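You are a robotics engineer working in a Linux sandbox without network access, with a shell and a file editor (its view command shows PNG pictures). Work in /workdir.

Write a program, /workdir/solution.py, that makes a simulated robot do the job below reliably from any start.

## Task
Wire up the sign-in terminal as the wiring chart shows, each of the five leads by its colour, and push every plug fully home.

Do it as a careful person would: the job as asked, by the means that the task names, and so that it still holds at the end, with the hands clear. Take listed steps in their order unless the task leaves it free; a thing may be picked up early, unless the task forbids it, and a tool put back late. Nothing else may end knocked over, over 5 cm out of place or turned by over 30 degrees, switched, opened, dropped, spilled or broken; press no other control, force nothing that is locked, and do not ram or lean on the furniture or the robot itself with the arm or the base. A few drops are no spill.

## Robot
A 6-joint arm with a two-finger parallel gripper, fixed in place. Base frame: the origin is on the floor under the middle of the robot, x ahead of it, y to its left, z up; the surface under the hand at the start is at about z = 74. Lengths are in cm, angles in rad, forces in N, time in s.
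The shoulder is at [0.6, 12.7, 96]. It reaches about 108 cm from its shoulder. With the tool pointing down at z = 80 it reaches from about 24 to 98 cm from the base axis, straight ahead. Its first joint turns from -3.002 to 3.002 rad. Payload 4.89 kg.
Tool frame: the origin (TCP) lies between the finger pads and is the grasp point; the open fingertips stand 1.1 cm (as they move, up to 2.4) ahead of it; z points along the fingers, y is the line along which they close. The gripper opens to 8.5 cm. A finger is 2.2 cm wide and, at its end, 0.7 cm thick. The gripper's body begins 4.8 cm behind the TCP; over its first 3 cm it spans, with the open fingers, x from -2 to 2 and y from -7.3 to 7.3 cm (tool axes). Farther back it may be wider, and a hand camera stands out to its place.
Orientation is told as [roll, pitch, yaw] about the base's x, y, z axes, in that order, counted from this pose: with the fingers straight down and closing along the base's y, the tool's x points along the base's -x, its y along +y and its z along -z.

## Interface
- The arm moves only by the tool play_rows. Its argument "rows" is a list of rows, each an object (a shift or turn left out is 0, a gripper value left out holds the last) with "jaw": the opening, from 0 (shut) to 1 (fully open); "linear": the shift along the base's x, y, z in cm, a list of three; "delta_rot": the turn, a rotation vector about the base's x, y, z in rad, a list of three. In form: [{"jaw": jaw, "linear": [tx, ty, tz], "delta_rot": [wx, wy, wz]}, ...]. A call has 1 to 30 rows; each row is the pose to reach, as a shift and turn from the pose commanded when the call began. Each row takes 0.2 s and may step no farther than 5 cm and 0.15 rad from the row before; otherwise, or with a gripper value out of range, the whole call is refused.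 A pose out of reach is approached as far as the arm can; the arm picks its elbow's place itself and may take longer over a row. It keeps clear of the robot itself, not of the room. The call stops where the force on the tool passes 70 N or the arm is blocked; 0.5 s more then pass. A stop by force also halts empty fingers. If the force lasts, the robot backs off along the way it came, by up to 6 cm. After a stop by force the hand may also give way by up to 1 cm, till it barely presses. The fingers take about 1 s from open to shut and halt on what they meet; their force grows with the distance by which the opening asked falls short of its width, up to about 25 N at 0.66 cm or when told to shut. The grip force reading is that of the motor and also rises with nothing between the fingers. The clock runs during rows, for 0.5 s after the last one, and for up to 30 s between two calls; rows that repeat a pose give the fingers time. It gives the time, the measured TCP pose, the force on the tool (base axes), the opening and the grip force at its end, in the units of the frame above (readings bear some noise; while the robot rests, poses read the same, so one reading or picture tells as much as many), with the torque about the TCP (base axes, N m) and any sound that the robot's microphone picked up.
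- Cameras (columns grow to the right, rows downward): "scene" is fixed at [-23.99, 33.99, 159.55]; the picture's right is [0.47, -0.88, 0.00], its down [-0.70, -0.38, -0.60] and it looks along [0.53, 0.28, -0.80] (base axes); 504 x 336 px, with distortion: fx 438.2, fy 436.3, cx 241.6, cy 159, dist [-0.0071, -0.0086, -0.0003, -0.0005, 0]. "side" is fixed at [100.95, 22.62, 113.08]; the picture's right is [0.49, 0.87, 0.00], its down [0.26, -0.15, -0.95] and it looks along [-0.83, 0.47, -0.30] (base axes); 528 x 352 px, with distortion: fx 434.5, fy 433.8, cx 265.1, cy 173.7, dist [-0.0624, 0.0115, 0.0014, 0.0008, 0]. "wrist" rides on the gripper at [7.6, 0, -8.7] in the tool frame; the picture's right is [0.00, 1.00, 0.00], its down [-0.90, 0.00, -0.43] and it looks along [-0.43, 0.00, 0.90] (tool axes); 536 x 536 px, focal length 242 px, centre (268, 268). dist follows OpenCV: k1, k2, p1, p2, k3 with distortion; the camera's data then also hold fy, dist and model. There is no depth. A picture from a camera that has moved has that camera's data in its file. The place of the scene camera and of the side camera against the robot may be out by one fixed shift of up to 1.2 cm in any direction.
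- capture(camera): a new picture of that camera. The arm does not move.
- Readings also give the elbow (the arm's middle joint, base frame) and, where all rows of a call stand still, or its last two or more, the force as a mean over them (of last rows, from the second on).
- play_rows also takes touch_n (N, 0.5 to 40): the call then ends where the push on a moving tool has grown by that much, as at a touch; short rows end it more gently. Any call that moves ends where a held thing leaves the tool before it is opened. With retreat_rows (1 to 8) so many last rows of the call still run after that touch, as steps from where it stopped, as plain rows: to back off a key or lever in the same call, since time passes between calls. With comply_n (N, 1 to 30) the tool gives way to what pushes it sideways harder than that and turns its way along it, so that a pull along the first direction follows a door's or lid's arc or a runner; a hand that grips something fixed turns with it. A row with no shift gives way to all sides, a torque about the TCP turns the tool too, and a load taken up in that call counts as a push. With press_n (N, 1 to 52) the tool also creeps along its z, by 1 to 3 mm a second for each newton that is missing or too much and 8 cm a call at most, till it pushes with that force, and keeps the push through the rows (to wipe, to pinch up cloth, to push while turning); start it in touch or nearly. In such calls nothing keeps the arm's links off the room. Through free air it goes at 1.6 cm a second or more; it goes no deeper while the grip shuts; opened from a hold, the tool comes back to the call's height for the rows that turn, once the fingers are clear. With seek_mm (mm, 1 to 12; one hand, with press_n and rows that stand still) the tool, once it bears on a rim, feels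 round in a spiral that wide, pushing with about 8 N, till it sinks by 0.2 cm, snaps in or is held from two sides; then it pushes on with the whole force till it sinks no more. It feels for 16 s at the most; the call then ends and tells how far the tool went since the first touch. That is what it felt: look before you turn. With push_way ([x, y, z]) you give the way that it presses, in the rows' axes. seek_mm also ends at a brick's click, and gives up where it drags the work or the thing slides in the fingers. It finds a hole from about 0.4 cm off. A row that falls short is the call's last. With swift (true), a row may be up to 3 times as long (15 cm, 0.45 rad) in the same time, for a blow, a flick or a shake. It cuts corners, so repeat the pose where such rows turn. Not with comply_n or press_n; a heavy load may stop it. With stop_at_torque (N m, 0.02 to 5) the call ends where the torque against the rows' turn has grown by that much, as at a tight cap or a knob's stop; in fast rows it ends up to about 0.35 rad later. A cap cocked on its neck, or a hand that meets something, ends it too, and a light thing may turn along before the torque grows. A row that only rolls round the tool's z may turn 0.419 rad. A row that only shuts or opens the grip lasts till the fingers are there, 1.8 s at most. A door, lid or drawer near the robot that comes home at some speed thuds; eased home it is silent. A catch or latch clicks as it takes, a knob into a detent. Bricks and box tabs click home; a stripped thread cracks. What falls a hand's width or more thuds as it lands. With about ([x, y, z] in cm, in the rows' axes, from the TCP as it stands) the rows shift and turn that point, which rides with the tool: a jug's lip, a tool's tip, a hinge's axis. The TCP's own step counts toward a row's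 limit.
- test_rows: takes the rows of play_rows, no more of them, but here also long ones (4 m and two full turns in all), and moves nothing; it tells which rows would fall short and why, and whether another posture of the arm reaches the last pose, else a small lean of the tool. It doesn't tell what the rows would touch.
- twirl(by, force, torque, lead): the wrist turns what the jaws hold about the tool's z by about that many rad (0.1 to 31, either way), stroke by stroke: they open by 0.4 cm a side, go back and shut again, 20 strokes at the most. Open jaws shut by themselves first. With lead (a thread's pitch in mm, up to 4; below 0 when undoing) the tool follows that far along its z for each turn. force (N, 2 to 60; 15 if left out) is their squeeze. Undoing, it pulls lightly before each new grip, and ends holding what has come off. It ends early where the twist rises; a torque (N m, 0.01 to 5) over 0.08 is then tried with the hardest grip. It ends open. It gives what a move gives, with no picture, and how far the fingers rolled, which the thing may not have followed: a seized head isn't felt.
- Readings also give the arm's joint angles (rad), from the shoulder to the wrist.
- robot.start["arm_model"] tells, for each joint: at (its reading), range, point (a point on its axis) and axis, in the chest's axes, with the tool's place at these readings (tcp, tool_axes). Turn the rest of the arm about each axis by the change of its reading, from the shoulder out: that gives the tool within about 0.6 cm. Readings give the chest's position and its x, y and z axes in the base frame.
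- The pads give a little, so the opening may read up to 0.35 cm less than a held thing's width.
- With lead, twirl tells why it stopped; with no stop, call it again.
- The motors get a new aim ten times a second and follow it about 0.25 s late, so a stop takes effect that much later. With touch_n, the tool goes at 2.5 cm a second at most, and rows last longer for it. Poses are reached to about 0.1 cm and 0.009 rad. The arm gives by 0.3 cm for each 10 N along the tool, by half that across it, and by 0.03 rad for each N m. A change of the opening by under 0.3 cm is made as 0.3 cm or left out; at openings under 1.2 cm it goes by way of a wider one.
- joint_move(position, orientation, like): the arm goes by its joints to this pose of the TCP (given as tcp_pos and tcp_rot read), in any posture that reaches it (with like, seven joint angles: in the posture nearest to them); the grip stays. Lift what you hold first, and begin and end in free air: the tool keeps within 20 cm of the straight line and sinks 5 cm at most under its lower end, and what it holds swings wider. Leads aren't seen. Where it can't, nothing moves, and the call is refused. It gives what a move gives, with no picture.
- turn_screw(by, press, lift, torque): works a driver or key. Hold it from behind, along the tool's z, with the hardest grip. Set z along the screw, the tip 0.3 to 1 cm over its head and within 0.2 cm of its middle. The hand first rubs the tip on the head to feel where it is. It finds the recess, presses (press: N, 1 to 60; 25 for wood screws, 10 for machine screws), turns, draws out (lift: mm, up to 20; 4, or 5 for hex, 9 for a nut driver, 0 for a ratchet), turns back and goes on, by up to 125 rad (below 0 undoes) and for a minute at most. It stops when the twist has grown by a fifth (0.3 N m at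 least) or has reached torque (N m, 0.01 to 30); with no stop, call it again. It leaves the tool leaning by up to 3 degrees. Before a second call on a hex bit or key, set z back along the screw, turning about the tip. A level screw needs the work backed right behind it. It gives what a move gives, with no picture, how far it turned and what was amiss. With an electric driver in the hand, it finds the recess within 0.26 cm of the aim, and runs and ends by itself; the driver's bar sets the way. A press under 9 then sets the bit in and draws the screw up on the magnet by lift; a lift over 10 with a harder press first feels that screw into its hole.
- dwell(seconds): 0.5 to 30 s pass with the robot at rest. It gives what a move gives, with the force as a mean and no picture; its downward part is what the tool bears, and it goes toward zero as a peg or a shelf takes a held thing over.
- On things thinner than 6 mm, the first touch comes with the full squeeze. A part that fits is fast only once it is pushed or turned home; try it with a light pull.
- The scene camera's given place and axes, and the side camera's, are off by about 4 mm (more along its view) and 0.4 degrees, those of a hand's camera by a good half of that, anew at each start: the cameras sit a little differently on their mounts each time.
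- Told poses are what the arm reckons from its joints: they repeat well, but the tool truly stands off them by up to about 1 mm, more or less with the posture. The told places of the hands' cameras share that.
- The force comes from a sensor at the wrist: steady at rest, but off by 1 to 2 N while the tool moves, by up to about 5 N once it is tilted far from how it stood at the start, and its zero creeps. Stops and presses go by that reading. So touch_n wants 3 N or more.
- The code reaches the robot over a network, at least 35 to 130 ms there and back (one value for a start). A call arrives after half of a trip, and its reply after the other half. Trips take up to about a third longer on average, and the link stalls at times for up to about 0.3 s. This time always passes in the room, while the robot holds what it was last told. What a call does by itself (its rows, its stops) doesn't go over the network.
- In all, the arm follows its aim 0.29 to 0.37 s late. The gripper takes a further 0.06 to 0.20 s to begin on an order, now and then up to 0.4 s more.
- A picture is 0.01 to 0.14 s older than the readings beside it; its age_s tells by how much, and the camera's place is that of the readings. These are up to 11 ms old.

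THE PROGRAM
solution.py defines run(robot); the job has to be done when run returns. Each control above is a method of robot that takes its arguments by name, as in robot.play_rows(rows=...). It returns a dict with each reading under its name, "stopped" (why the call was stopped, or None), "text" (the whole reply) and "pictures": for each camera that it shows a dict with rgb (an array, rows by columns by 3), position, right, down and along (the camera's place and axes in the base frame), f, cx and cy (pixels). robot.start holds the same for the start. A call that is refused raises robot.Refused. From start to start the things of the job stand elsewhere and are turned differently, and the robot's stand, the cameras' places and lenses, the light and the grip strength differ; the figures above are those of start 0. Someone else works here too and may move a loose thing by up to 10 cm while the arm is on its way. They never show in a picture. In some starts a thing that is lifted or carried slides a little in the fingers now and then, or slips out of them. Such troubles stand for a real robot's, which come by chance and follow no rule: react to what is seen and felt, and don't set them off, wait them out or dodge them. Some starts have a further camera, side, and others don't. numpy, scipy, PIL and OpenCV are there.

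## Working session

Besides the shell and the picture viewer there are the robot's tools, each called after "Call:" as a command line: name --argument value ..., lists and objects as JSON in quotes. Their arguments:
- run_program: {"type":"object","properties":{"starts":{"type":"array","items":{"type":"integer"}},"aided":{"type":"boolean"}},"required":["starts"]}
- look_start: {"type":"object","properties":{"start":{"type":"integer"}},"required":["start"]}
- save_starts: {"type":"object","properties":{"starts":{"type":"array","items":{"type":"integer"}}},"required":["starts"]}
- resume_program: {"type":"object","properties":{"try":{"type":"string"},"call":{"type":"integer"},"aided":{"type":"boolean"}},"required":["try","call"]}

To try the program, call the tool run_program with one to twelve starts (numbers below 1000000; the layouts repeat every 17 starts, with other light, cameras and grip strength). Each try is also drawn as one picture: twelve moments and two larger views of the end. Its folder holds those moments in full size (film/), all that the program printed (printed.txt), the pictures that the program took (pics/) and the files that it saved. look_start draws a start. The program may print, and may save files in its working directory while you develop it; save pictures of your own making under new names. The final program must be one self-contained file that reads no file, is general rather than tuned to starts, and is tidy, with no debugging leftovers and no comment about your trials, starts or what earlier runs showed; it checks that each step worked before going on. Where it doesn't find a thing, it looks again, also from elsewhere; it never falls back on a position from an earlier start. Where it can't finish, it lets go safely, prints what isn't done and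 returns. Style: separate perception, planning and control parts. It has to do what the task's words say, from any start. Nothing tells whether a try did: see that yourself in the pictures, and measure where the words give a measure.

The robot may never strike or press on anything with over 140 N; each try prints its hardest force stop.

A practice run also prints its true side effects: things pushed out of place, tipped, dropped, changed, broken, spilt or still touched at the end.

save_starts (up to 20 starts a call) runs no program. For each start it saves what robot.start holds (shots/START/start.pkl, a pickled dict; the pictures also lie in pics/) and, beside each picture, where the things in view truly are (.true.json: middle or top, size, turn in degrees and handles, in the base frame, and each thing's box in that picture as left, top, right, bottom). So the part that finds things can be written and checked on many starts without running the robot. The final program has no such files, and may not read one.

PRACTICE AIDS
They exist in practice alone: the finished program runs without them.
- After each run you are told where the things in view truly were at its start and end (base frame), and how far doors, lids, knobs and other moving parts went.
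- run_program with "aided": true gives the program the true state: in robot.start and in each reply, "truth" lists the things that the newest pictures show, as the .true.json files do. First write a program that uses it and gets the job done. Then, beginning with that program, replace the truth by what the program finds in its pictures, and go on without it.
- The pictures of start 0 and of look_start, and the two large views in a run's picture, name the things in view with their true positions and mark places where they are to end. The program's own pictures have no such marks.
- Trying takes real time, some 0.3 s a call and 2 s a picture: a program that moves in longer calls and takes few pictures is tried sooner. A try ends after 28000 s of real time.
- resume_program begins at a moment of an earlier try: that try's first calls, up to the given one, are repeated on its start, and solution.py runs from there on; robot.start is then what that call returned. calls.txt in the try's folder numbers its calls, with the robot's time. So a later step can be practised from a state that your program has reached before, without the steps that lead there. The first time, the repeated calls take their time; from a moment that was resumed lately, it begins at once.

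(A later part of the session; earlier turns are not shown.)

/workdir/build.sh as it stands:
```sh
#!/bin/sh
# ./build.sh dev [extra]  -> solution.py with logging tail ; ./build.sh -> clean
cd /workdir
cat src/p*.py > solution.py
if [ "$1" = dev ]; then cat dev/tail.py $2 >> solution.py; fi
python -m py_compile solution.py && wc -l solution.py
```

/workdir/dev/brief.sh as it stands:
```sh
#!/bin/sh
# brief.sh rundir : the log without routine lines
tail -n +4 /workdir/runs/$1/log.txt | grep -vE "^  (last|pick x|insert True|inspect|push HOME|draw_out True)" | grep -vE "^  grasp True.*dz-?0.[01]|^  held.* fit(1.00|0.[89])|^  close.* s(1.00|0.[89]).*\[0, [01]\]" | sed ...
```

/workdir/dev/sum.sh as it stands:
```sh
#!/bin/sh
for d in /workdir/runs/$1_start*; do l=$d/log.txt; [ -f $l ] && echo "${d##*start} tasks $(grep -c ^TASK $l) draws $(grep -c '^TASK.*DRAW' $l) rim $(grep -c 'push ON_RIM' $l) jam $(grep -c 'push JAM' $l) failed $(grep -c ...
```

```bash
cd /workdir/dev && grep -A12 "TASK t494" ../runs/032_start123/log.txt | cut -c1-200; echo; grep -A9 "TASK t746" ../runs/032_start132/log.txt | cut -c1-200; echo; grep -A22 "TASK t1014" ../runs/032_start123/log.txt | cut -c1-220; grep -h "heard\|move short" ../runs/032_start1{20,21,23,27,28,29,30,31,32,34,35}/log.txt | cut -c1-200
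```

```text
TASK t494 v65 PRINTER connect blue [ -4.6 -18.8   0.6] h-12 r-3 roll2 s1.00 seen 7 of 7 setbacks 1
  close blue [ -4.6 -18.8   0.6] h-12 r1 roll7 s1.00  cov/beside [0, 1]
  drawplan 23 end [ -4.6 -18.8   0.6] (([-11.7, -17.4,   2.5]), (-0.17), ([-32.9, -23.1,   2.5]), (0.26))
  drawplan 6 end [ -4.6 -18.8   0.6] (([ -9.7, -17.7,   2.5]), (-0.17), ([-30.9, -23.4,   2.5]), (0.3))
  grasp True lean0.00 roll0.00 open1.6 dz-0.01 w 0.33 35.7
TASK t558 v75 PRINTER DRAW blue [-26.1 -21.3   0.9] h25 r-2 roll-5 s0.79 seen 6 of 7 setbacks 2
  drawplan 25 end [-26.1 -21.3   0.9] (([-34.4, -25. ,   2.5]), (0.17), ([-41.2, -26.8,   2.5]), (0.09))
  drawplan 28 end [-26.1 -21.3   0.9] (([-34.6, -25.1,   2.5]), (0.17), ([-41.4, -26.9,   2.5]), (0.09))
  grasp True lean0.00 roll0.00 open1.6 dz0.02 w 0.25 36.1
TASK t602 v80 PRINTER DRAW blue [-32.4 -24.3   0.6] h24 r0 roll-4 s1.00 seen 7 of 7 setbacks 3
  drawplan 27 end [-32.4 -24.3   0.6] (([-37.2, -26.5,   2.5]), (0.35), ([-21.7, -30.6,   2.5]), (1.55))
  drawplan 28 end [-32.4 -24.3   0.6] (([-37.3, -26.7,   2.5]), (0.35), ([-21.9, -30.8,   2.5]), (1.55))
  grasp True lean0.00 roll0.00 open1.6 dz0.01 w 0.25 35.8

TASK t746 v97 DOOR CHIME connect green [ 16.4 -12.4   0.7] h25 r1 roll3 s0.91 seen 5 of 5 setbacks 2
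  close green [ 16.3 -12.4   0.6] h25 r1 roll2 s0.96  cov/beside [1, 1]
  drawplan 17 end [ 16.3 -12.4   0.6] (([  9.8, -15. ,   2.5]), (0.17), ([  4.8, -19.9,   2.5]), (0.43))
  drawplan 23 end [ 16.3 -12.4   0.6] (([  9.5, -15. ,   2.5]), (0.17), ([  4.5, -20. ,   2.5]), (0.42))
  grasp True lean0.00 roll0.00 open1.6 dz-0.04 w 0.33 31.9
TASK t791 v105 DOOR CHIME connect green [ 11.2 -16.5   0.7] h33 r1 roll4 s0.96 seen 5 of 5 setbacks 3
  close green [ 11.1 -16.5   0.6] h33 r1 roll5 s1.00  cov/beside [0, 0]
  last [-0.04  0.01 -0.01] s1.00
  grasp True lean0.34 roll0.00 open2.6 dz0.06 w 1.4 31.3
  pick x-0.34 z2.53 lean19.0 s1.00

TASK t1014 v124 CARD READER connect red [-15.2 -23.8   0.7] h158 r0 roll-1 s1.00 seen 4 of 4 setbacks 0
  close red [-15.2 -23.8   0.6] h158 r0 roll-4 s1.00  cov/beside [0, 1]
  last [-0.02 -0.02 -0.01] s1.00
  grasp True lean0.22 roll0.00 open2.9 dz-0.02 w 1.68 30.2
  pick x-0.34 z2.60 lean12.6 s1.00
  held t1036 v129 x-0.37 z2.48 lean5.4 s0.74 fit0.74  rise 7 y-0.04 roll-0 w 1.68
  held t1043 v130 x-0.37 z2.50 lean4.8 s0.75 fit0.75  rise 0 y-0.01 roll1 w 1.73
  push ON_RIM [-0.04 -0.07] r-1 -1.09/2 -0.84/5 -0.83/8 -0.83/10 -0.83/14 -0.83/9
  push ON_RIM [-0.01 -0.31] r-0 -1.10/2 -0.83/3 -0.83/7 -0.82/9 -0.82/14 -0.83/9
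  push JAMMED [0.02 0.36] r-1 -0.80/2 -0.76/4 -0.67/5 -0.59/7 -0.57/9 -0.56/13 -0.50/14 -0.47/16 -0.43/19 -0.41/21 -0.37/25 -0.31/28 -0.31/13
  push HOME [0.03 0.24] r3 -0.76/4 -0.69/4 -0.62/8 -0.59/9 -0.48/10 -0.44/12 -0.40/14 -0.34/15 0.01/9* 0.05/12 0.05/14 0.08/18 0.08/10
  insert True
TASK t1129 v132 READER DRAW red [ 19.3 -13.9   0.6] h9 r0 roll1 s0.97 seen 3 of 3 setbacks 0
  drawplan 15 end [ 19.3 -13.9   0.6] (([  7.7, -13.8,   2.5]), (0.0), ([  0.7, -13.8,   2.5]), (0.01))
  drawplan 23 end [ 19.3 -13.9   0.6] (([  7.9, -14. ,   2.5]), (0.0), ([  0.9, -14. ,   2.5]), (-0.0))
  grasp True lean0.00 roll0.00 open1.6 dz0.01 w 0.25 35.4
TASK t1170 v137 READER DRAW red [ 12.4 -15.1   0.9] h19 r-0 roll6 s0.92 seen 3 of 3 setbacks 1
  drawplan 17 end [ 12.4 -15.1   0.9] (([ -1.1, -18.6,   2.5]), (0.17), ([-16.6, -22.7,   2.5]), (0.18))
  drawplan 26 end [ 12.4 -15.1   0.9] (([ -1. , -18.5,   2.5]), (0.17), ([-16.4, -22.6,   2.5]), (0.18))
  grasp True lean0.00 roll0.00 open1.6 dz-0.04 w 0.33 35.8
TASK t1211 v142 READER connect red [ -2.8 -19.7   0.7] h19 r1 roll4 s1.00 seen 3 of 3 setbacks 2
  close red [ -2.8 -19.7   0.6] h19 r0 roll5 s1.00  cov/beside [0, 0]
  last [ 0.02  0.   -0.  ] s1.00
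   move short t519 v70 [19.85 48.69 82.77] -0.07 at [19.79 48.74 81.96] -0.07  [] [0.0, 0.3, 0.2]
```

```bash
cd /workdir && ./build.sh dev && awk 'length>120' src/*.py
```

```text
1903 solution.py
```

Call:
run_program --starts '[133,136,137,138,139,140,141,142,143,144,145,146]'

```text
start 133: the program ran to its end; ended at 1428 s after 825 calls; force stops 0; side effects: none; picture: runs/033_start133/film.png
truly, at the start (base frame, cm): blue lead middle [33.7, 58.5, 74.2]; blue plug middle [55.8, 56.1, 74.6], turned -95.0 degrees; blue plug middle [11.8, 61.3, 74.6], turned 83.0 degrees; red lead middle [57.4, 49.9, 74.3]; red plug middle [36.0, 44.5, 74.6], turned 102.0 degrees; red plug middle [79.1, 52.4, 74.6], turned -90.0 degrees; green lead middle [48.0, 62.1, 74.2]; green plug middle [70.3, 61.1, 74.6], turned -93.0 degrees; green plug middle [25.6, 63.1, 74.6], turned 87.0 degrees; yellow lead middle [57.0, 48.0, 74.2]; yellow plug middle [34.8, 49.3, 74.6], turned 95.0 degrees; yellow plug middle [79.3, 45.5, 74.6], turned -95.0 degrees; black lead middle [46.8, 54.6, 74.2]; black plug middle [69.0, 53.9, 74.6], turned -93.0 degrees; black plug middle [24.6, 55.5, 74.6], turned 88.0 degrees
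truly, at the end (base frame, cm): blue lead middle [26.2, 55.0, 75.2]; blue plug middle [36.4, 65.5, 77.0], turned 0.0 degrees; blue plug middle [14.5, 65.5, 77.0], turned 0.0 degrees; red lead middle [34.9, 54.7, 75.5]; red plug middle [26.5, 65.5, 77.0], turned 0.0 degrees; red plug middle [41.3, 65.5, 77.0], turned 0.0 degrees; green lead middle [53.4, 54.9, 75.2]; green plug middle [46.0, 65.8, 77.0], turned 0.0 degrees; green plug middle [64.3, 65.8, 77.0], turned 0.0 degrees; yellow lead middle [59.9, 55.5, 75.4]; yellow plug middle [50.8, 65.7, 77.0], turned 0.0 degrees; yellow plug middle [72.8, 65.7, 77.0], turned 0.0 degrees; black lead middle [67.3, 55.8, 75.3]; black plug middle [81.3, 65.5, 77.0], turned 0.0 degrees; black plug middle [55.6, 65.5, 77.0], turned 0.0 degrees; wiring chart middle [51.3, 89.1, 88.7], turned 0.0 degrees

start 136: the program ran to its end; ended at 1228 s after 755 calls; force stops 0; side effects: none; picture: runs/033_start136/film.png
truly, at the start (base frame, cm): blue lead middle [12.9, 71.0, 74.3]; blue plug middle [33.2, 63.8, 74.6], turned -115.0 degrees; blue plug middle [-8.6, 74.2, 74.6], turned 77.0 degrees; red lead middle [37.7, 58.5, 74.2]; red plug middle [16.1, 53.3, 74.6], turned 104.0 degrees; red plug middle [59.1, 64.1, 74.6], turned -69.0 degrees; green lead middle [23.4, 71.6, 74.4]; green plug middle [45.5, 72.3, 74.6], turned -89.0 degrees; green plug middle [3.2, 63.9, 74.7], turned 132.0 degrees; yellow lead middle [28.5, 61.6, 74.2]; yellow plug middle [6.2, 60.0, 74.6], turned 94.0 degrees; yellow plug middle [50.8, 63.7, 74.6], turned -83.0 degrees; black lead middle [25.7, 67.7, 74.2]; black plug middle [47.7, 67.1, 74.6], turned -91.0 degrees; black plug middle [3.5, 68.2, 74.6], turned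 87.0 degrees
truly, at the end (base frame, cm): blue lead middle [3.8, 65.8, 75.3]; blue plug middle [16.4, 75.5, 77.0], turned 0.0 degrees; blue plug middle [-5.5, 75.6, 77.0], turned 0.0 degrees; red lead middle [13.2, 64.3, 75.3]; red plug middle [6.5, 75.5, 77.0], turned 0.0 degrees; red plug middle [21.2, 75.5, 77.0], turned 0.0 degrees; green lead middle [31.7, 66.3, 75.1]; green plug middle [44.3, 75.8, 77.0], turned 0.0 degrees; green plug middle [26.0, 75.8, 77.0], turned 0.0 degrees; yellow lead middle [39.9, 65.4, 75.3]; yellow plug middle [30.9, 75.7, 77.0], turned 0.0 degrees; yellow plug middle [52.8, 75.7, 77.0], turned 0.0 degrees; black lead middle [48.8, 65.5, 75.3]; black plug middle [61.3, 75.5, 77.0], turned 0.0 degrees; black plug middle [35.6, 75.6, 77.0], turned 0.0 degrees; wiring chart middle [22.5, 97.0, 88.7], turned 3.0 degrees

start 137: the program ran to its end; ended at 4824 s after 2455 calls; force stops 0; side effects: none; picture: runs/033_start137/film.png
truly, at the start (base frame, cm): blue lead middle [21.5, 50.4, 74.2]; blue plug middle [42.7, 55.3, 74.6], turned -87.0 degrees; blue plug middle [0.5, 43.9, 74.6], turned 103.0 degrees; red lead middle [29.2, 44.7, 74.2]; red plug middle [7.1, 44.0, 74.6], turned 92.0 degrees; red plug middle [51.4, 45.5, 74.6], turned -88.0 degrees; green lead middle [37.2, 60.4, 74.2]; green plug middle [59.3, 56.7, 74.6], turned -99.0 degrees; green plug middle [15.1, 64.1, 74.6], turned 80.0 degrees; yellow lead middle [35.9, 49.1, 74.3]; yellow plug middle [14.2, 51.4, 74.7], turned 72.0 degrees; yellow plug middle [58.1, 50.6, 74.6], turned -87.0 degrees; black lead middle [17.3, 60.0, 74.2]; black plug middle [39.4, 59.0, 74.6], turned -93.0 degrees; black plug middle [-4.9, 61.0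, 74.6], turned 87.0 degrees
truly, at the end (base frame, cm): blue lead middle [43.4, 41.0, 74.3]; blue plug middle [55.2, 30.8, 74.6], turned -90.0 degrees; blue plug middle [37.2, 50.5, 74.6], turned 123.0 degrees; red lead middle [43.2, 35.0, 74.2]; red plug middle [31.7, 53.4, 74.6], turned 28.0 degrees; red plug middle [60.6, 23.3, 74.6], turned -99.0 degrees; green lead middle [42.4, 55.2, 75.4]; green plug middle [49.3, 65.8, 77.0], turned 0.0 degrees; green plug middle [31.0, 65.8, 77.0], turned 0.0 degrees; yellow lead middle [42.6, 53.1, 77.4]; yellow plug middle [48.3, 52.1, 75.1], turned -98.0 degrees; yellow plug middle [35.8, 65.7, 77.0], turned 0.0 degrees; black lead middle [52.4, 55.7, 75.5]; black plug middle [40.6, 65.5, 77.0], turned 0.0 degrees; black plug middle [66.3, 65.5, 77.0], turned 0.0 degrees; wiring chart middle [23.5, 88.5, 88.7], turned 1.0 degrees
Not done: too many attempts. Ports without their plug: BADGE PRINTER, CARD READER, PRINTER, READER, NETWORK BOX.

start 138: the program ran to its end; ended at 969 s after 598 calls; force stops 0; side effects: none; picture: runs/033_start138/film.png
truly, at the start (base frame, cm): blue lead middle [32.2, 47.1, 74.3]; blue plug middle [53.7, 51.1, 74.8], turned -88.0 degrees; blue plug middle [10.8, 42.8, 74.6], turned 91.0 degrees; red lead middle [29.0, 46.0, 74.2]; red plug middle [6.9, 46.9, 74.6], turned 89.0 degrees; red plug middle [51.2, 45.6, 74.6], turned -90.0 degrees; green lead middle [42.3, 62.1, 74.3]; green plug middle [64.6, 61.2, 74.6], turned -91.0 degrees; green plug middle [19.9, 63.2, 74.6], turned 89.0 degrees; yellow lead middle [40.0, 51.6, 74.2]; yellow plug middle [17.6, 51.3, 74.6], turned 91.0 degrees; yellow plug middle [62.3, 51.8, 74.6], turned -86.0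 degrees; black lead middle [29.6, 61.0, 74.2]; black plug middle [51.6, 63.2, 74.6], turned -85.0 degrees; black plug middle [7.6, 59.0, 74.6], turned 92.0 degrees
truly, at the end (base frame, cm): blue lead middle [15.6, 54.9, 75.3]; blue plug middle [26.4, 65.6, 77.0], turned 0.0 degrees; blue plug middle [4.5, 65.5, 77.0], turned 0.0 degrees; red lead middle [23.1, 54.2, 75.4]; red plug middle [16.5, 65.6, 77.0], turned 0.0 degrees; red plug middle [31.2, 65.5, 77.0], turned 0.0 degrees; green lead middle [42.0, 55.5, 75.2]; green plug middle [54.3, 65.8, 77.0], turned -1.0 degrees; green plug middle [36.0, 65.8, 77.0], turned -1.0 degrees; yellow lead middle [50.9, 55.1, 75.4]; yellow plug middle [40.8, 65.7, 77.0], turned 0.0 degrees; yellow plug middle [62.8, 65.8, 77.0], turned 0.0 degrees; black lead middle [60.4, 57.1, 75.3]; black plug middle [71.3, 65.6, 77.0], turned 0.0 degrees; black plug middle [45.6, 65.6, 77.0], turned 0.0 degrees; wiring chart middle [38.7, 88.5, 88.7], turned -1.0 degrees

start 139: the program ran to its end; ended at 1047 s after 672 calls; force stops 0; side effects: none; picture: runs/033_start139/film.png
truly, at the start (base frame, cm): blue lead middle [30.6, 53.9, 74.2]; blue plug middle [52.7, 53.4, 74.6], turned -90.0 degrees; blue plug middle [8.5, 53.6, 74.6], turned 95.0 degrees; red lead middle [27.2, 46.0, 74.2]; red plug middle [5.0, 46.9, 74.6], turned 88.0 degrees; red plug middle [49.3, 45.1, 74.6], turned -92.0 degrees; green lead middle [32.3, 61.7, 74.2]; green plug middle [54.7, 61.7, 74.6], turned -90.0 degrees; green plug middle [9.9, 61.7, 74.6], turned 90.0 degrees; yellow lead middle [43.6, 54.3, 74.4]; yellow plug middle [22.3, 49.7, 74.6], turned 87.0 degrees; yellow plug middle [64.8, 61.0, 74.6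], turned -77.0 degrees; black lead middle [22.7, 59.8, 74.2]; black plug middle [44.9, 59.7, 74.6], turned -86.0 degrees; black plug middle [0.6, 61.8, 74.6], turned 83.0 degrees
truly, at the end (base frame, cm): blue lead middle [17.4, 55.5, 75.4]; blue plug middle [26.4, 65.5, 77.0], turned 1.0 degrees; blue plug middle [4.5, 65.5, 77.0], turned 0.0 degrees; red lead middle [25.0, 54.5, 75.4]; red plug middle [16.5, 65.5, 77.0], turned 0.0 degrees; red plug middle [31.2, 65.6, 77.0], turned 0.0 degrees; green lead middle [43.8, 54.7, 75.3]; green plug middle [54.3, 65.8, 77.0], turned 0.0 degrees; green plug middle [36.0, 65.8, 77.0], turned 0.0 degrees; yellow lead middle [50.8, 55.0, 75.4]; yellow plug middle [40.8, 65.8, 77.0], turned 0.0 degrees; yellow plug middle [62.8, 65.8, 77.0], turned 0.0 degrees; black lead middle [57.6, 55.9, 75.5]; black plug middle [71.3, 65.6, 77.0], turned 0.0 degrees; black plug middle [45.6, 65.6, 77.0], turned 0.0 degrees; wiring chart middle [31.2, 89.4, 88.7], turned -2.0 degrees

start 140: the program ran to its end; ended at 1454 s after 929 calls; force stops 0; side effects: none; picture: runs/033_start140/film.png
truly, at the start (base frame, cm): blue lead middle [23.9, 59.3, 74.2]; blue plug middle [46.1, 59.1, 74.6], turned -91.0 degrees; blue plug middle [1.8, 59.6, 74.6], turned 90.0 degrees; red lead middle [46.5, 49.5, 74.3]; red plug middle [24.6, 48.3, 74.6], turned 86.0 degrees; red plug middle [68.4, 51.8, 74.6], turned -86.0 degrees; green lead middle [28.1, 63.9, 74.3]; green plug middle [48.8, 70.9, 74.6], turned -72.0 degrees; green plug middle [7.3, 64.8, 74.6], turned 68.0 degrees; yellow lead middle [43.6, 49.4, 74.2]; yellow plug middle [21.9, 54.4, 74.6], turned 85.0 degrees; yellow plug middle [65.4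, 44.5, 74.6], turned -94.0 degrees; black lead middle [48.2, 66.6, 74.2]; black plug middle [70.3, 66.7, 74.6], turned -92.0 degrees; black plug middle [26.2, 68.2, 74.6], turned 84.0 degrees; wiring chart middle [40.9, 94.7, 88.7], turned -1.0 degrees
truly, at the end (base frame, cm): blue lead middle [24.2, 62.1, 75.2]; blue plug middle [31.5, 70.5, 77.0], turned 1.0 degrees; blue plug middle [9.6, 70.5, 77.0], turned 2.0 degrees; red lead middle [28.0, 59.2, 75.4]; red plug middle [21.5, 70.5, 77.0], turned 0.0 degrees; red plug middle [36.3, 70.5, 77.0], turned 0.0 degrees; green lead middle [48.9, 60.2, 75.4]; green plug middle [59.3, 70.8, 77.0], turned 0.0 degrees; green plug middle [41.0, 70.8, 77.0], turned 0.0 degrees; yellow lead middle [56.5, 59.9, 75.4]; yellow plug middle [45.9, 70.7, 77.0], turned 0.0 degrees; yellow plug middle [67.8, 70.7, 77.0], turned 0.0 degrees; black lead middle [61.1, 62.1, 75.3]; black plug middle [76.3, 70.5, 77.0], turned 0.0 degrees; black plug middle [50.6, 70.6, 77.0], turned 0.0 degrees; wiring chart middle [40.9, 94.7, 88.7], turned -1.0 degrees

start 141: the program ran to its end; ended at 1515 s after 1007 calls; force stops 0; side effects: none; picture: runs/033_start141/film.png
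truly, at the start (base frame, cm): blue lead middle [29.1, 54.6, 74.2]; blue plug middle [51.2, 56.4, 74.6], turned -84.0 degrees; blue plug middle [7.0, 53.4, 74.6], turned 91.0 degrees; red lead middle [47.1, 49.8, 74.2]; red plug middle [25.0, 51.1, 74.6], turned 87.0 degrees; red plug middle [69.2, 48.5, 74.6], turned -93.0 degrees; green lead middle [38.2, 62.0, 74.2]; green plug middle [60.6, 61.9, 74.6], turned -90.0 degrees; green plug middle [15.8, 62.1, 74.6], turned 90.0 degrees; yellow lead middle [38.6, 44.5, 74.2]; yellow plug middle [16.9, 49.8, 74.6], turned 76.0 degrees; yellow plug middle [60.3, 39.2, 74.6], turned -104.0 degrees; black lead middle [42.9, 54.4, 74.3]; black plug middle [65.0, 54.4, 74.6], turned -90.0 degrees; black plug middle [21.2, 56.7, 74.7], turned 72.0 degrees; blue tray middle [79.0, -3.0, 75.7], turned -90.0 degrees
truly, at the end (base frame, cm): blue lead middle [12.5, 56.4, 75.3]; blue plug middle [26.4, 65.5, 77.0], turned 0.0 degrees; blue plug middle [4.5, 65.5, 77.0], turned 0.0 degrees; red lead middle [24.0, 54.2, 75.4]; red plug middle [16.5, 65.5, 77.0], turned 0.0 degrees; red plug middle [31.2, 65.5, 77.0], turned 0.0 degrees; green lead middle [43.3, 54.9, 75.2]; green plug middle [54.3, 65.8, 77.0], turned 0.0 degrees; green plug middle [36.0, 65.8, 77.0], turned 0.0 degrees; yellow lead middle [51.5, 54.9, 75.4]; yellow plug middle [40.8, 65.7, 77.0], turned 0.0 degrees; yellow plug middle [62.8, 65.7, 77.0], turned 0.0 degrees; black lead middle [59.1, 55.9, 75.3]; black plug middle [71.3, 65.5, 77.0], turned 0.0 degrees; black plug middle [45.6, 65.6, 77.0], turned 0.0 degrees; wiring chart middle [36.0, 86.6, 88.7], turned 5.0 degrees

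start 142: the program ran to its end; ended at 1595 s after 975 calls; force stops 0; side effects: none; picture: runs/033_start142/film.png
truly, at the start (base frame, cm): blue lead middle [22.1, 54.3, 74.2]; blue plug middle [44.2, 55.9, 74.6], turned -86.0 degrees; blue plug middle [0.0, 52.8, 74.6], turned 94.0 degrees; red lead middle [34.8, 44.7, 74.2]; red plug middle [13.3, 49.2, 74.6], turned 72.0 degrees; red plug middle [56.5, 40.3, 74.6], turned -102.0 degrees; green lead middle [36.4, 63.0, 74.2]; green plug middle [58.7, 63.5, 74.6], turned -91.0 degrees; green plug middle [14.1, 60.8, 74.6], turned 98.0 degrees; yellow lead middle [42.3, 49.7, 74.2]; yellow plug middle [20.0, 50.7, 74.6], turned 81.0 degrees; yellow plug middle [64.6, 49.8, 74.6], turned -90.0 degrees; black lead middle [25.7, 63.7, 74.3]; black plug middle [46.9, 58.7, 74.6], turned -114.0 degrees; black plug middle [3.6, 65.0, 74.6], turned 88.0 degrees
truly, at the end (base frame, cm): blue lead middle [16.3, 58.5, 75.9]; blue plug middle [26.4, 65.5, 77.0], turned 180.0 degrees; blue plug middle [4.5, 65.5, 77.0], turned -2.0 degrees; red lead middle [24.5, 54.3, 75.1]; red plug middle [16.5, 65.6, 77.0], turned 0.0 degrees; red plug middle [31.2, 65.5, 77.0], turned 0.0 degrees; green lead middle [46.4, 55.0, 75.3]; green plug middle [54.3, 65.8, 77.0], turned 0.0 degrees; green plug middle [36.0, 65.8, 77.0], turned 0.0 degrees; yellow lead middle [51.1, 54.9, 75.5]; yellow plug middle [40.8, 65.7, 77.0], turned 0.0 degrees; yellow plug middle [62.8, 65.7, 77.0], turned 0.0 degrees; black lead middle [57.7, 55.7, 75.6]; black plug middle [71.3, 65.6, 77.0], turned 0.0 degrees; black plug middle [45.6, 65.6, 77.0], turned 0.0 degrees; wiring chart middle [35.1, 87.0, 88.7],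 turned 3.0 degrees

start 143: the program ran to its end; ended at 1238 s after 726 calls; force stops 0; side effects: none; picture: runs/033_start143/film.png
truly, at the start (base frame, cm): blue lead middle [36.5, 55.0, 74.3]; blue plug middle [58.5, 57.5, 74.6], turned -83.0 degrees; blue plug middle [14.4, 52.9, 74.6], turned 96.0 degrees; red lead middle [48.1, 56.7, 74.2]; red plug middle [27.1, 51.2, 74.6], turned 91.0 degrees; red plug middle [69.3, 62.3, 74.6], turned -79.0 degrees; green lead middle [32.0, 66.0, 74.2]; green plug middle [54.1, 68.2, 74.6], turned -89.0 degrees; green plug middle [9.9, 64.7, 74.6], turned 87.0 degrees; yellow lead middle [58.0, 55.7, 74.3]; yellow plug middle [35.8, 56.8, 74.7], turned 84.0 degrees; yellow plug middle [80.4, 55.2, 74.6], turned -92.0 degrees; black lead middle [30.2, 68.7, 74.3]; black plug middle [51.7, 64.1, 74.6], turned -103.0 degrees; black plug middle [8.3, 68.5, 74.6], turned 102.0 degrees
truly, at the end (base frame, cm): blue lead middle [19.8, 60.0, 75.3]; blue plug middle [31.4, 70.6, 77.0], turned 0.0 degrees; blue plug middle [9.5, 70.5, 77.0], turned 0.0 degrees; red lead middle [26.2, 61.0, 75.3]; red plug middle [21.5, 70.5, 77.0], turned 0.0 degrees; red plug middle [36.2, 70.6, 77.0], turned 0.0 degrees; green lead middle [49.9, 59.5, 75.3]; green plug middle [59.3, 70.8, 77.0], turned 0.0 degrees; green plug middle [41.0, 70.8, 77.0], turned 0.0 degrees; yellow lead middle [56.4, 59.9, 75.5]; yellow plug middle [45.8, 70.8, 77.0], turned 0.0 degrees; yellow plug middle [67.8, 70.8, 77.0], turned 0.0 degrees; black lead middle [61.7, 61.5, 75.2]; black plug middle [76.3, 70.6, 77.0], turned 0.0 degrees; black plug middle [50.6, 70.6, 77.0], turned 0.0 degrees; wiring chart middle [42.1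, 93.0, 88.7], turned -2.0 degrees

start 144: the program ran to its end; ended at 1358 s after 824 calls; force stops 0; side effects: none; picture: runs/033_start144/film.png
truly, at the start (base frame, cm): blue lead middle [22.2, 55.1, 74.2]; blue plug middle [44.3, 54.1, 74.6], turned -92.0 degrees; blue plug middle [0.1, 56.1, 74.6], turned 87.0 degrees; red lead middle [34.5, 49.0, 74.3]; red plug middle [12.9, 48.2, 74.6], turned 111.0 degrees; red plug middle [56.3, 45.9, 74.6], turned -90.0 degrees; green lead middle [20.4, 60.1, 74.2]; green plug middle [42.8, 60.4, 74.6], turned -89.0 degrees; green plug middle [-2.0, 59.8, 74.6], turned 91.0 degrees; yellow lead middle [27.2, 45.5, 74.2]; yellow plug middle [5.2, 42.0, 74.6], turned 99.0 degrees; yellow plug middle [49.2, 48.8, 74.6], turned -87.0 degrees; black lead middle [31.3, 63.1, 74.2]; black plug middle [53.4, 61.9, 74.6], turned -93.0 degrees; black plug middle [9.1, 64.2, 74.6], turned 87.0 degrees
truly, at the end (base frame, cm): blue lead middle [11.2, 55.1, 75.2]; blue plug middle [21.5, 65.5, 77.0], turned 0.0 degrees; blue plug middle [-0.5, 65.5, 77.0], turned 0.0 degrees; red lead middle [19.8, 54.3, 75.4]; red plug middle [11.5, 65.5, 77.0], turned 0.0 degrees; red plug middle [26.2, 65.5, 77.0], turned 0.0 degrees; green lead middle [38.5, 54.7, 75.2]; green plug middle [49.3, 65.8, 77.0], turned 0.0 degrees; green plug middle [31.0, 65.8, 77.0], turned 0.0 degrees; yellow lead middle [44.2, 56.3, 75.4]; yellow plug middle [35.8, 65.7, 77.0], turned 0.0 degrees; yellow plug middle [57.8, 65.7, 77.0], turned 0.0 degrees; black lead middle [51.1, 58.4, 75.9]; black plug middle [40.6, 65.6, 77.0], turned 0.0 degrees; black plug middle [66.3, 65.5, 77.0], turned 0.0 degrees; wiring chart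 middle [38.7, 89.8, 88.7], turned 1.0 degrees

start 145: the program ran to its end; ended at 1012 s after 633 calls; force stops 0; side effects: none; picture: runs/033_start145/film.png
truly, at the start (base frame, cm): blue lead middle [31.5, 58.3, 74.2]; blue plug middle [53.5, 54.9, 74.6], turned -99.0 degrees; blue plug middle [9.6, 61.6, 74.6], turned 81.0 degrees; red lead middle [36.3, 47.3, 74.2]; red plug middle [14.3, 49.9, 74.6], turned 83.0 degrees; red plug middle [58.3, 44.7, 74.6], turned -97.0 degrees; green lead middle [39.9, 61.0, 74.5]; green plug middle [61.8, 64.1, 74.6], turned -87.0 degrees; green plug middle [18.2, 60.9, 74.8], turned 76.0 degrees; yellow lead middle [57.0, 49.0, 74.2]; yellow plug middle [34.6, 50.1, 74.6], turned 87.0 degrees; yellow plug middle [79.3, 47.9, 74.6], turned -93.0 degrees; black lead middle [47.3, 59.8, 74.2]; black plug middle [69.2, 56.5, 74.6], turned -99.0 degrees; black plug middle [25.8, 64.6, 74.6], turned 76.0 degrees
truly, at the end (base frame, cm): blue lead middle [25.3, 55.0, 75.4]; blue plug middle [36.4, 65.5, 77.0], turned 0.0 degrees; blue plug middle [14.5, 65.5, 77.0], turned 0.0 degrees; red lead middle [33.1, 54.2, 75.5]; red plug middle [26.5, 65.5, 77.0], turned 0.0 degrees; red plug middle [41.2, 65.5, 77.0], turned 0.0 degrees; green lead middle [54.5, 55.1, 75.2]; green plug middle [64.3, 65.8, 77.0], turned 0.0 degrees; green plug middle [46.0, 65.8, 77.0], turned 0.0 degrees; yellow lead middle [60.9, 55.1, 75.5]; yellow plug middle [50.8, 65.7, 77.0], turned 0.0 degrees; yellow plug middle [72.9, 65.7, 77.0], turned 0.0 degrees; black lead middle [68.7, 55.8, 75.4]; black plug middle [81.3, 65.5, 77.0], turned 0.0 degrees; black plug middle [55.6, 65.6, 77.0], turned 0.0 degrees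; wiring chart middle [50.3, 87.4, 88.7], turned 2.0 degrees

start 146: the program ran to its end; ended at 919 s after 586 calls; force stops 0; side effects: none; picture: runs/033_start146/film.png
truly, at the start (base frame, cm): blue lead middle [31.0, 66.2, 74.2]; blue plug middle [53.0, 63.9, 74.6], turned -95.0 degrees; blue plug middle [9.1, 69.4, 74.6], turned 74.0 degrees; red lead middle [35.2, 51.2, 74.2]; red plug middle [13.7, 45.6, 74.6], turned 105.0 degrees; red plug middle [56.6, 56.8, 74.6], turned -75.0 degrees; green lead middle [32.8, 72.0, 74.2]; green plug middle [55.2, 71.0, 74.6], turned -93.0 degrees; green plug middle [10.4, 73.0, 74.6], turned 87.0 degrees; yellow lead middle [46.0, 61.2, 74.2]; yellow plug middle [23.7, 60.0, 74.6], turned 94.0 degrees; yellow plug middle [68.4, 62.7, 74.6], turned -85.0 degrees; black lead middle [41.4, 68.3, 74.2]; black plug middle [63.5, 67.8, 74.6], turned -91.0 degrees; black plug middle [19.2, 68.8, 74.6], turned 89.0 degrees
truly, at the end (base frame, cm): blue lead middle [15.1, 65.0, 75.1]; blue plug middle [26.5, 75.5, 77.0], turned 0.0 degrees; blue plug middle [4.5, 75.5, 77.0], turned -1.0 degrees; red lead middle [23.2, 64.2, 75.4]; red plug middle [16.5, 75.5, 77.0], turned 0.0 degrees; red plug middle [31.2, 75.5, 77.0], turned 0.0 degrees; green lead middle [44.7, 64.5, 75.3]; green plug middle [54.3, 75.8, 77.0], turned 0.0 degrees; green plug middle [36.0, 75.8, 77.0], turned 0.0 degrees; yellow lead middle [51.4, 64.9, 75.5]; yellow plug middle [40.9, 75.7, 77.0], turned 0.0 degrees; yellow plug middle [62.8, 75.7, 77.0], turned 0.0 degrees; black lead middle [57.3, 66.4, 75.3]; black plug middle [71.3, 75.5, 77.0], turned 0.0 degrees; black plug middle [45.6, 75.5, 77.0], turned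 -1.0 degrees; wiring chart middle [30.4, 98.2, 88.7], turned 5.0 degrees
```

```bash
cd /workdir && dev/sum.sh 033 && dev/brief.sh 033_start137 150 | grep -v drawplan | wc -l && wc -l src/*.py
```

```text
133 tasks 24 draws 11 rim 0 jam 0 failed 0 heard 0 reseat 0 carries 0 putback 0 stop 0 END t1428 v192 cpu180 []
136 tasks 20 draws 10 rim 0 jam 0 failed 0 heard 1 reseat 1 carries 0 putback 2 stop 0 END t1228 v166 cpu125 []
137 tasks 80 draws 37 rim 0 jam 0 failed 0 heard 14 reseat 14 carries 0 putback 2 stop 0 END t4824 v591 cpu618 ['BADGE PRINTER', 
138 tasks 15 draws 5 rim 0 jam 0 failed 0 heard 0 reseat 0 carries 0 putback 0 stop 0 END t970 v130 cpu103 []
139 tasks 15 draws 5 rim 2 jam 1 failed 0 heard 0 reseat 0 carries 0 putback 0 stop 0 END t1047 v143 cpu105 []
140 tasks 19 draws 7 rim 18 jam 0 failed 0 heard 0 reseat 0 carries 0 putback 0 stop 0 END t1454 v159 cpu136 []
141 tasks 21 draws 9 rim 18 jam 1 failed 0 heard 0 reseat 0 carries 0 putback 0 stop 0 END t1515 v167 cpu136 []
142 tasks 26 draws 14 rim 4 jam 1 failed 0 heard 1 reseat 1 carries 0 putback 3 stop 0 END t1595 v208 cpu168 []
143 tasks 20 draws 10 rim 0 jam 0 failed 0 heard 0 reseat 0 carries 0 putback 0 stop 0 END t1238 v157 cpu141 []
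144 tasks 24 draws 11 rim 0 jam 0 failed 0 heard 2 reseat 2 carries 0 putback 0 stop 0 END t1358 v176 cpu143 []
145 tasks 16 draws 6 rim 0 jam 0 failed 0 heard 0 reseat 0 carries 0 putback 0 stop 0 END t1012 v135 cpu107 []
146 tasks 13 draws 3 rim 0 jam 1 failed 0 heard 0 reseat 0 carries 0 putback 0 stop 0 END t919 v120 cpu86 []
152
   22 src/p0_head.py
  316 src/p1_model.py
  384 src/p2_survey.py
  279 src/p3_leads.py
  345 src/p4_plan.py
  146 src/p5_control.py
  315 src/p6_job.py
 1807 total
```

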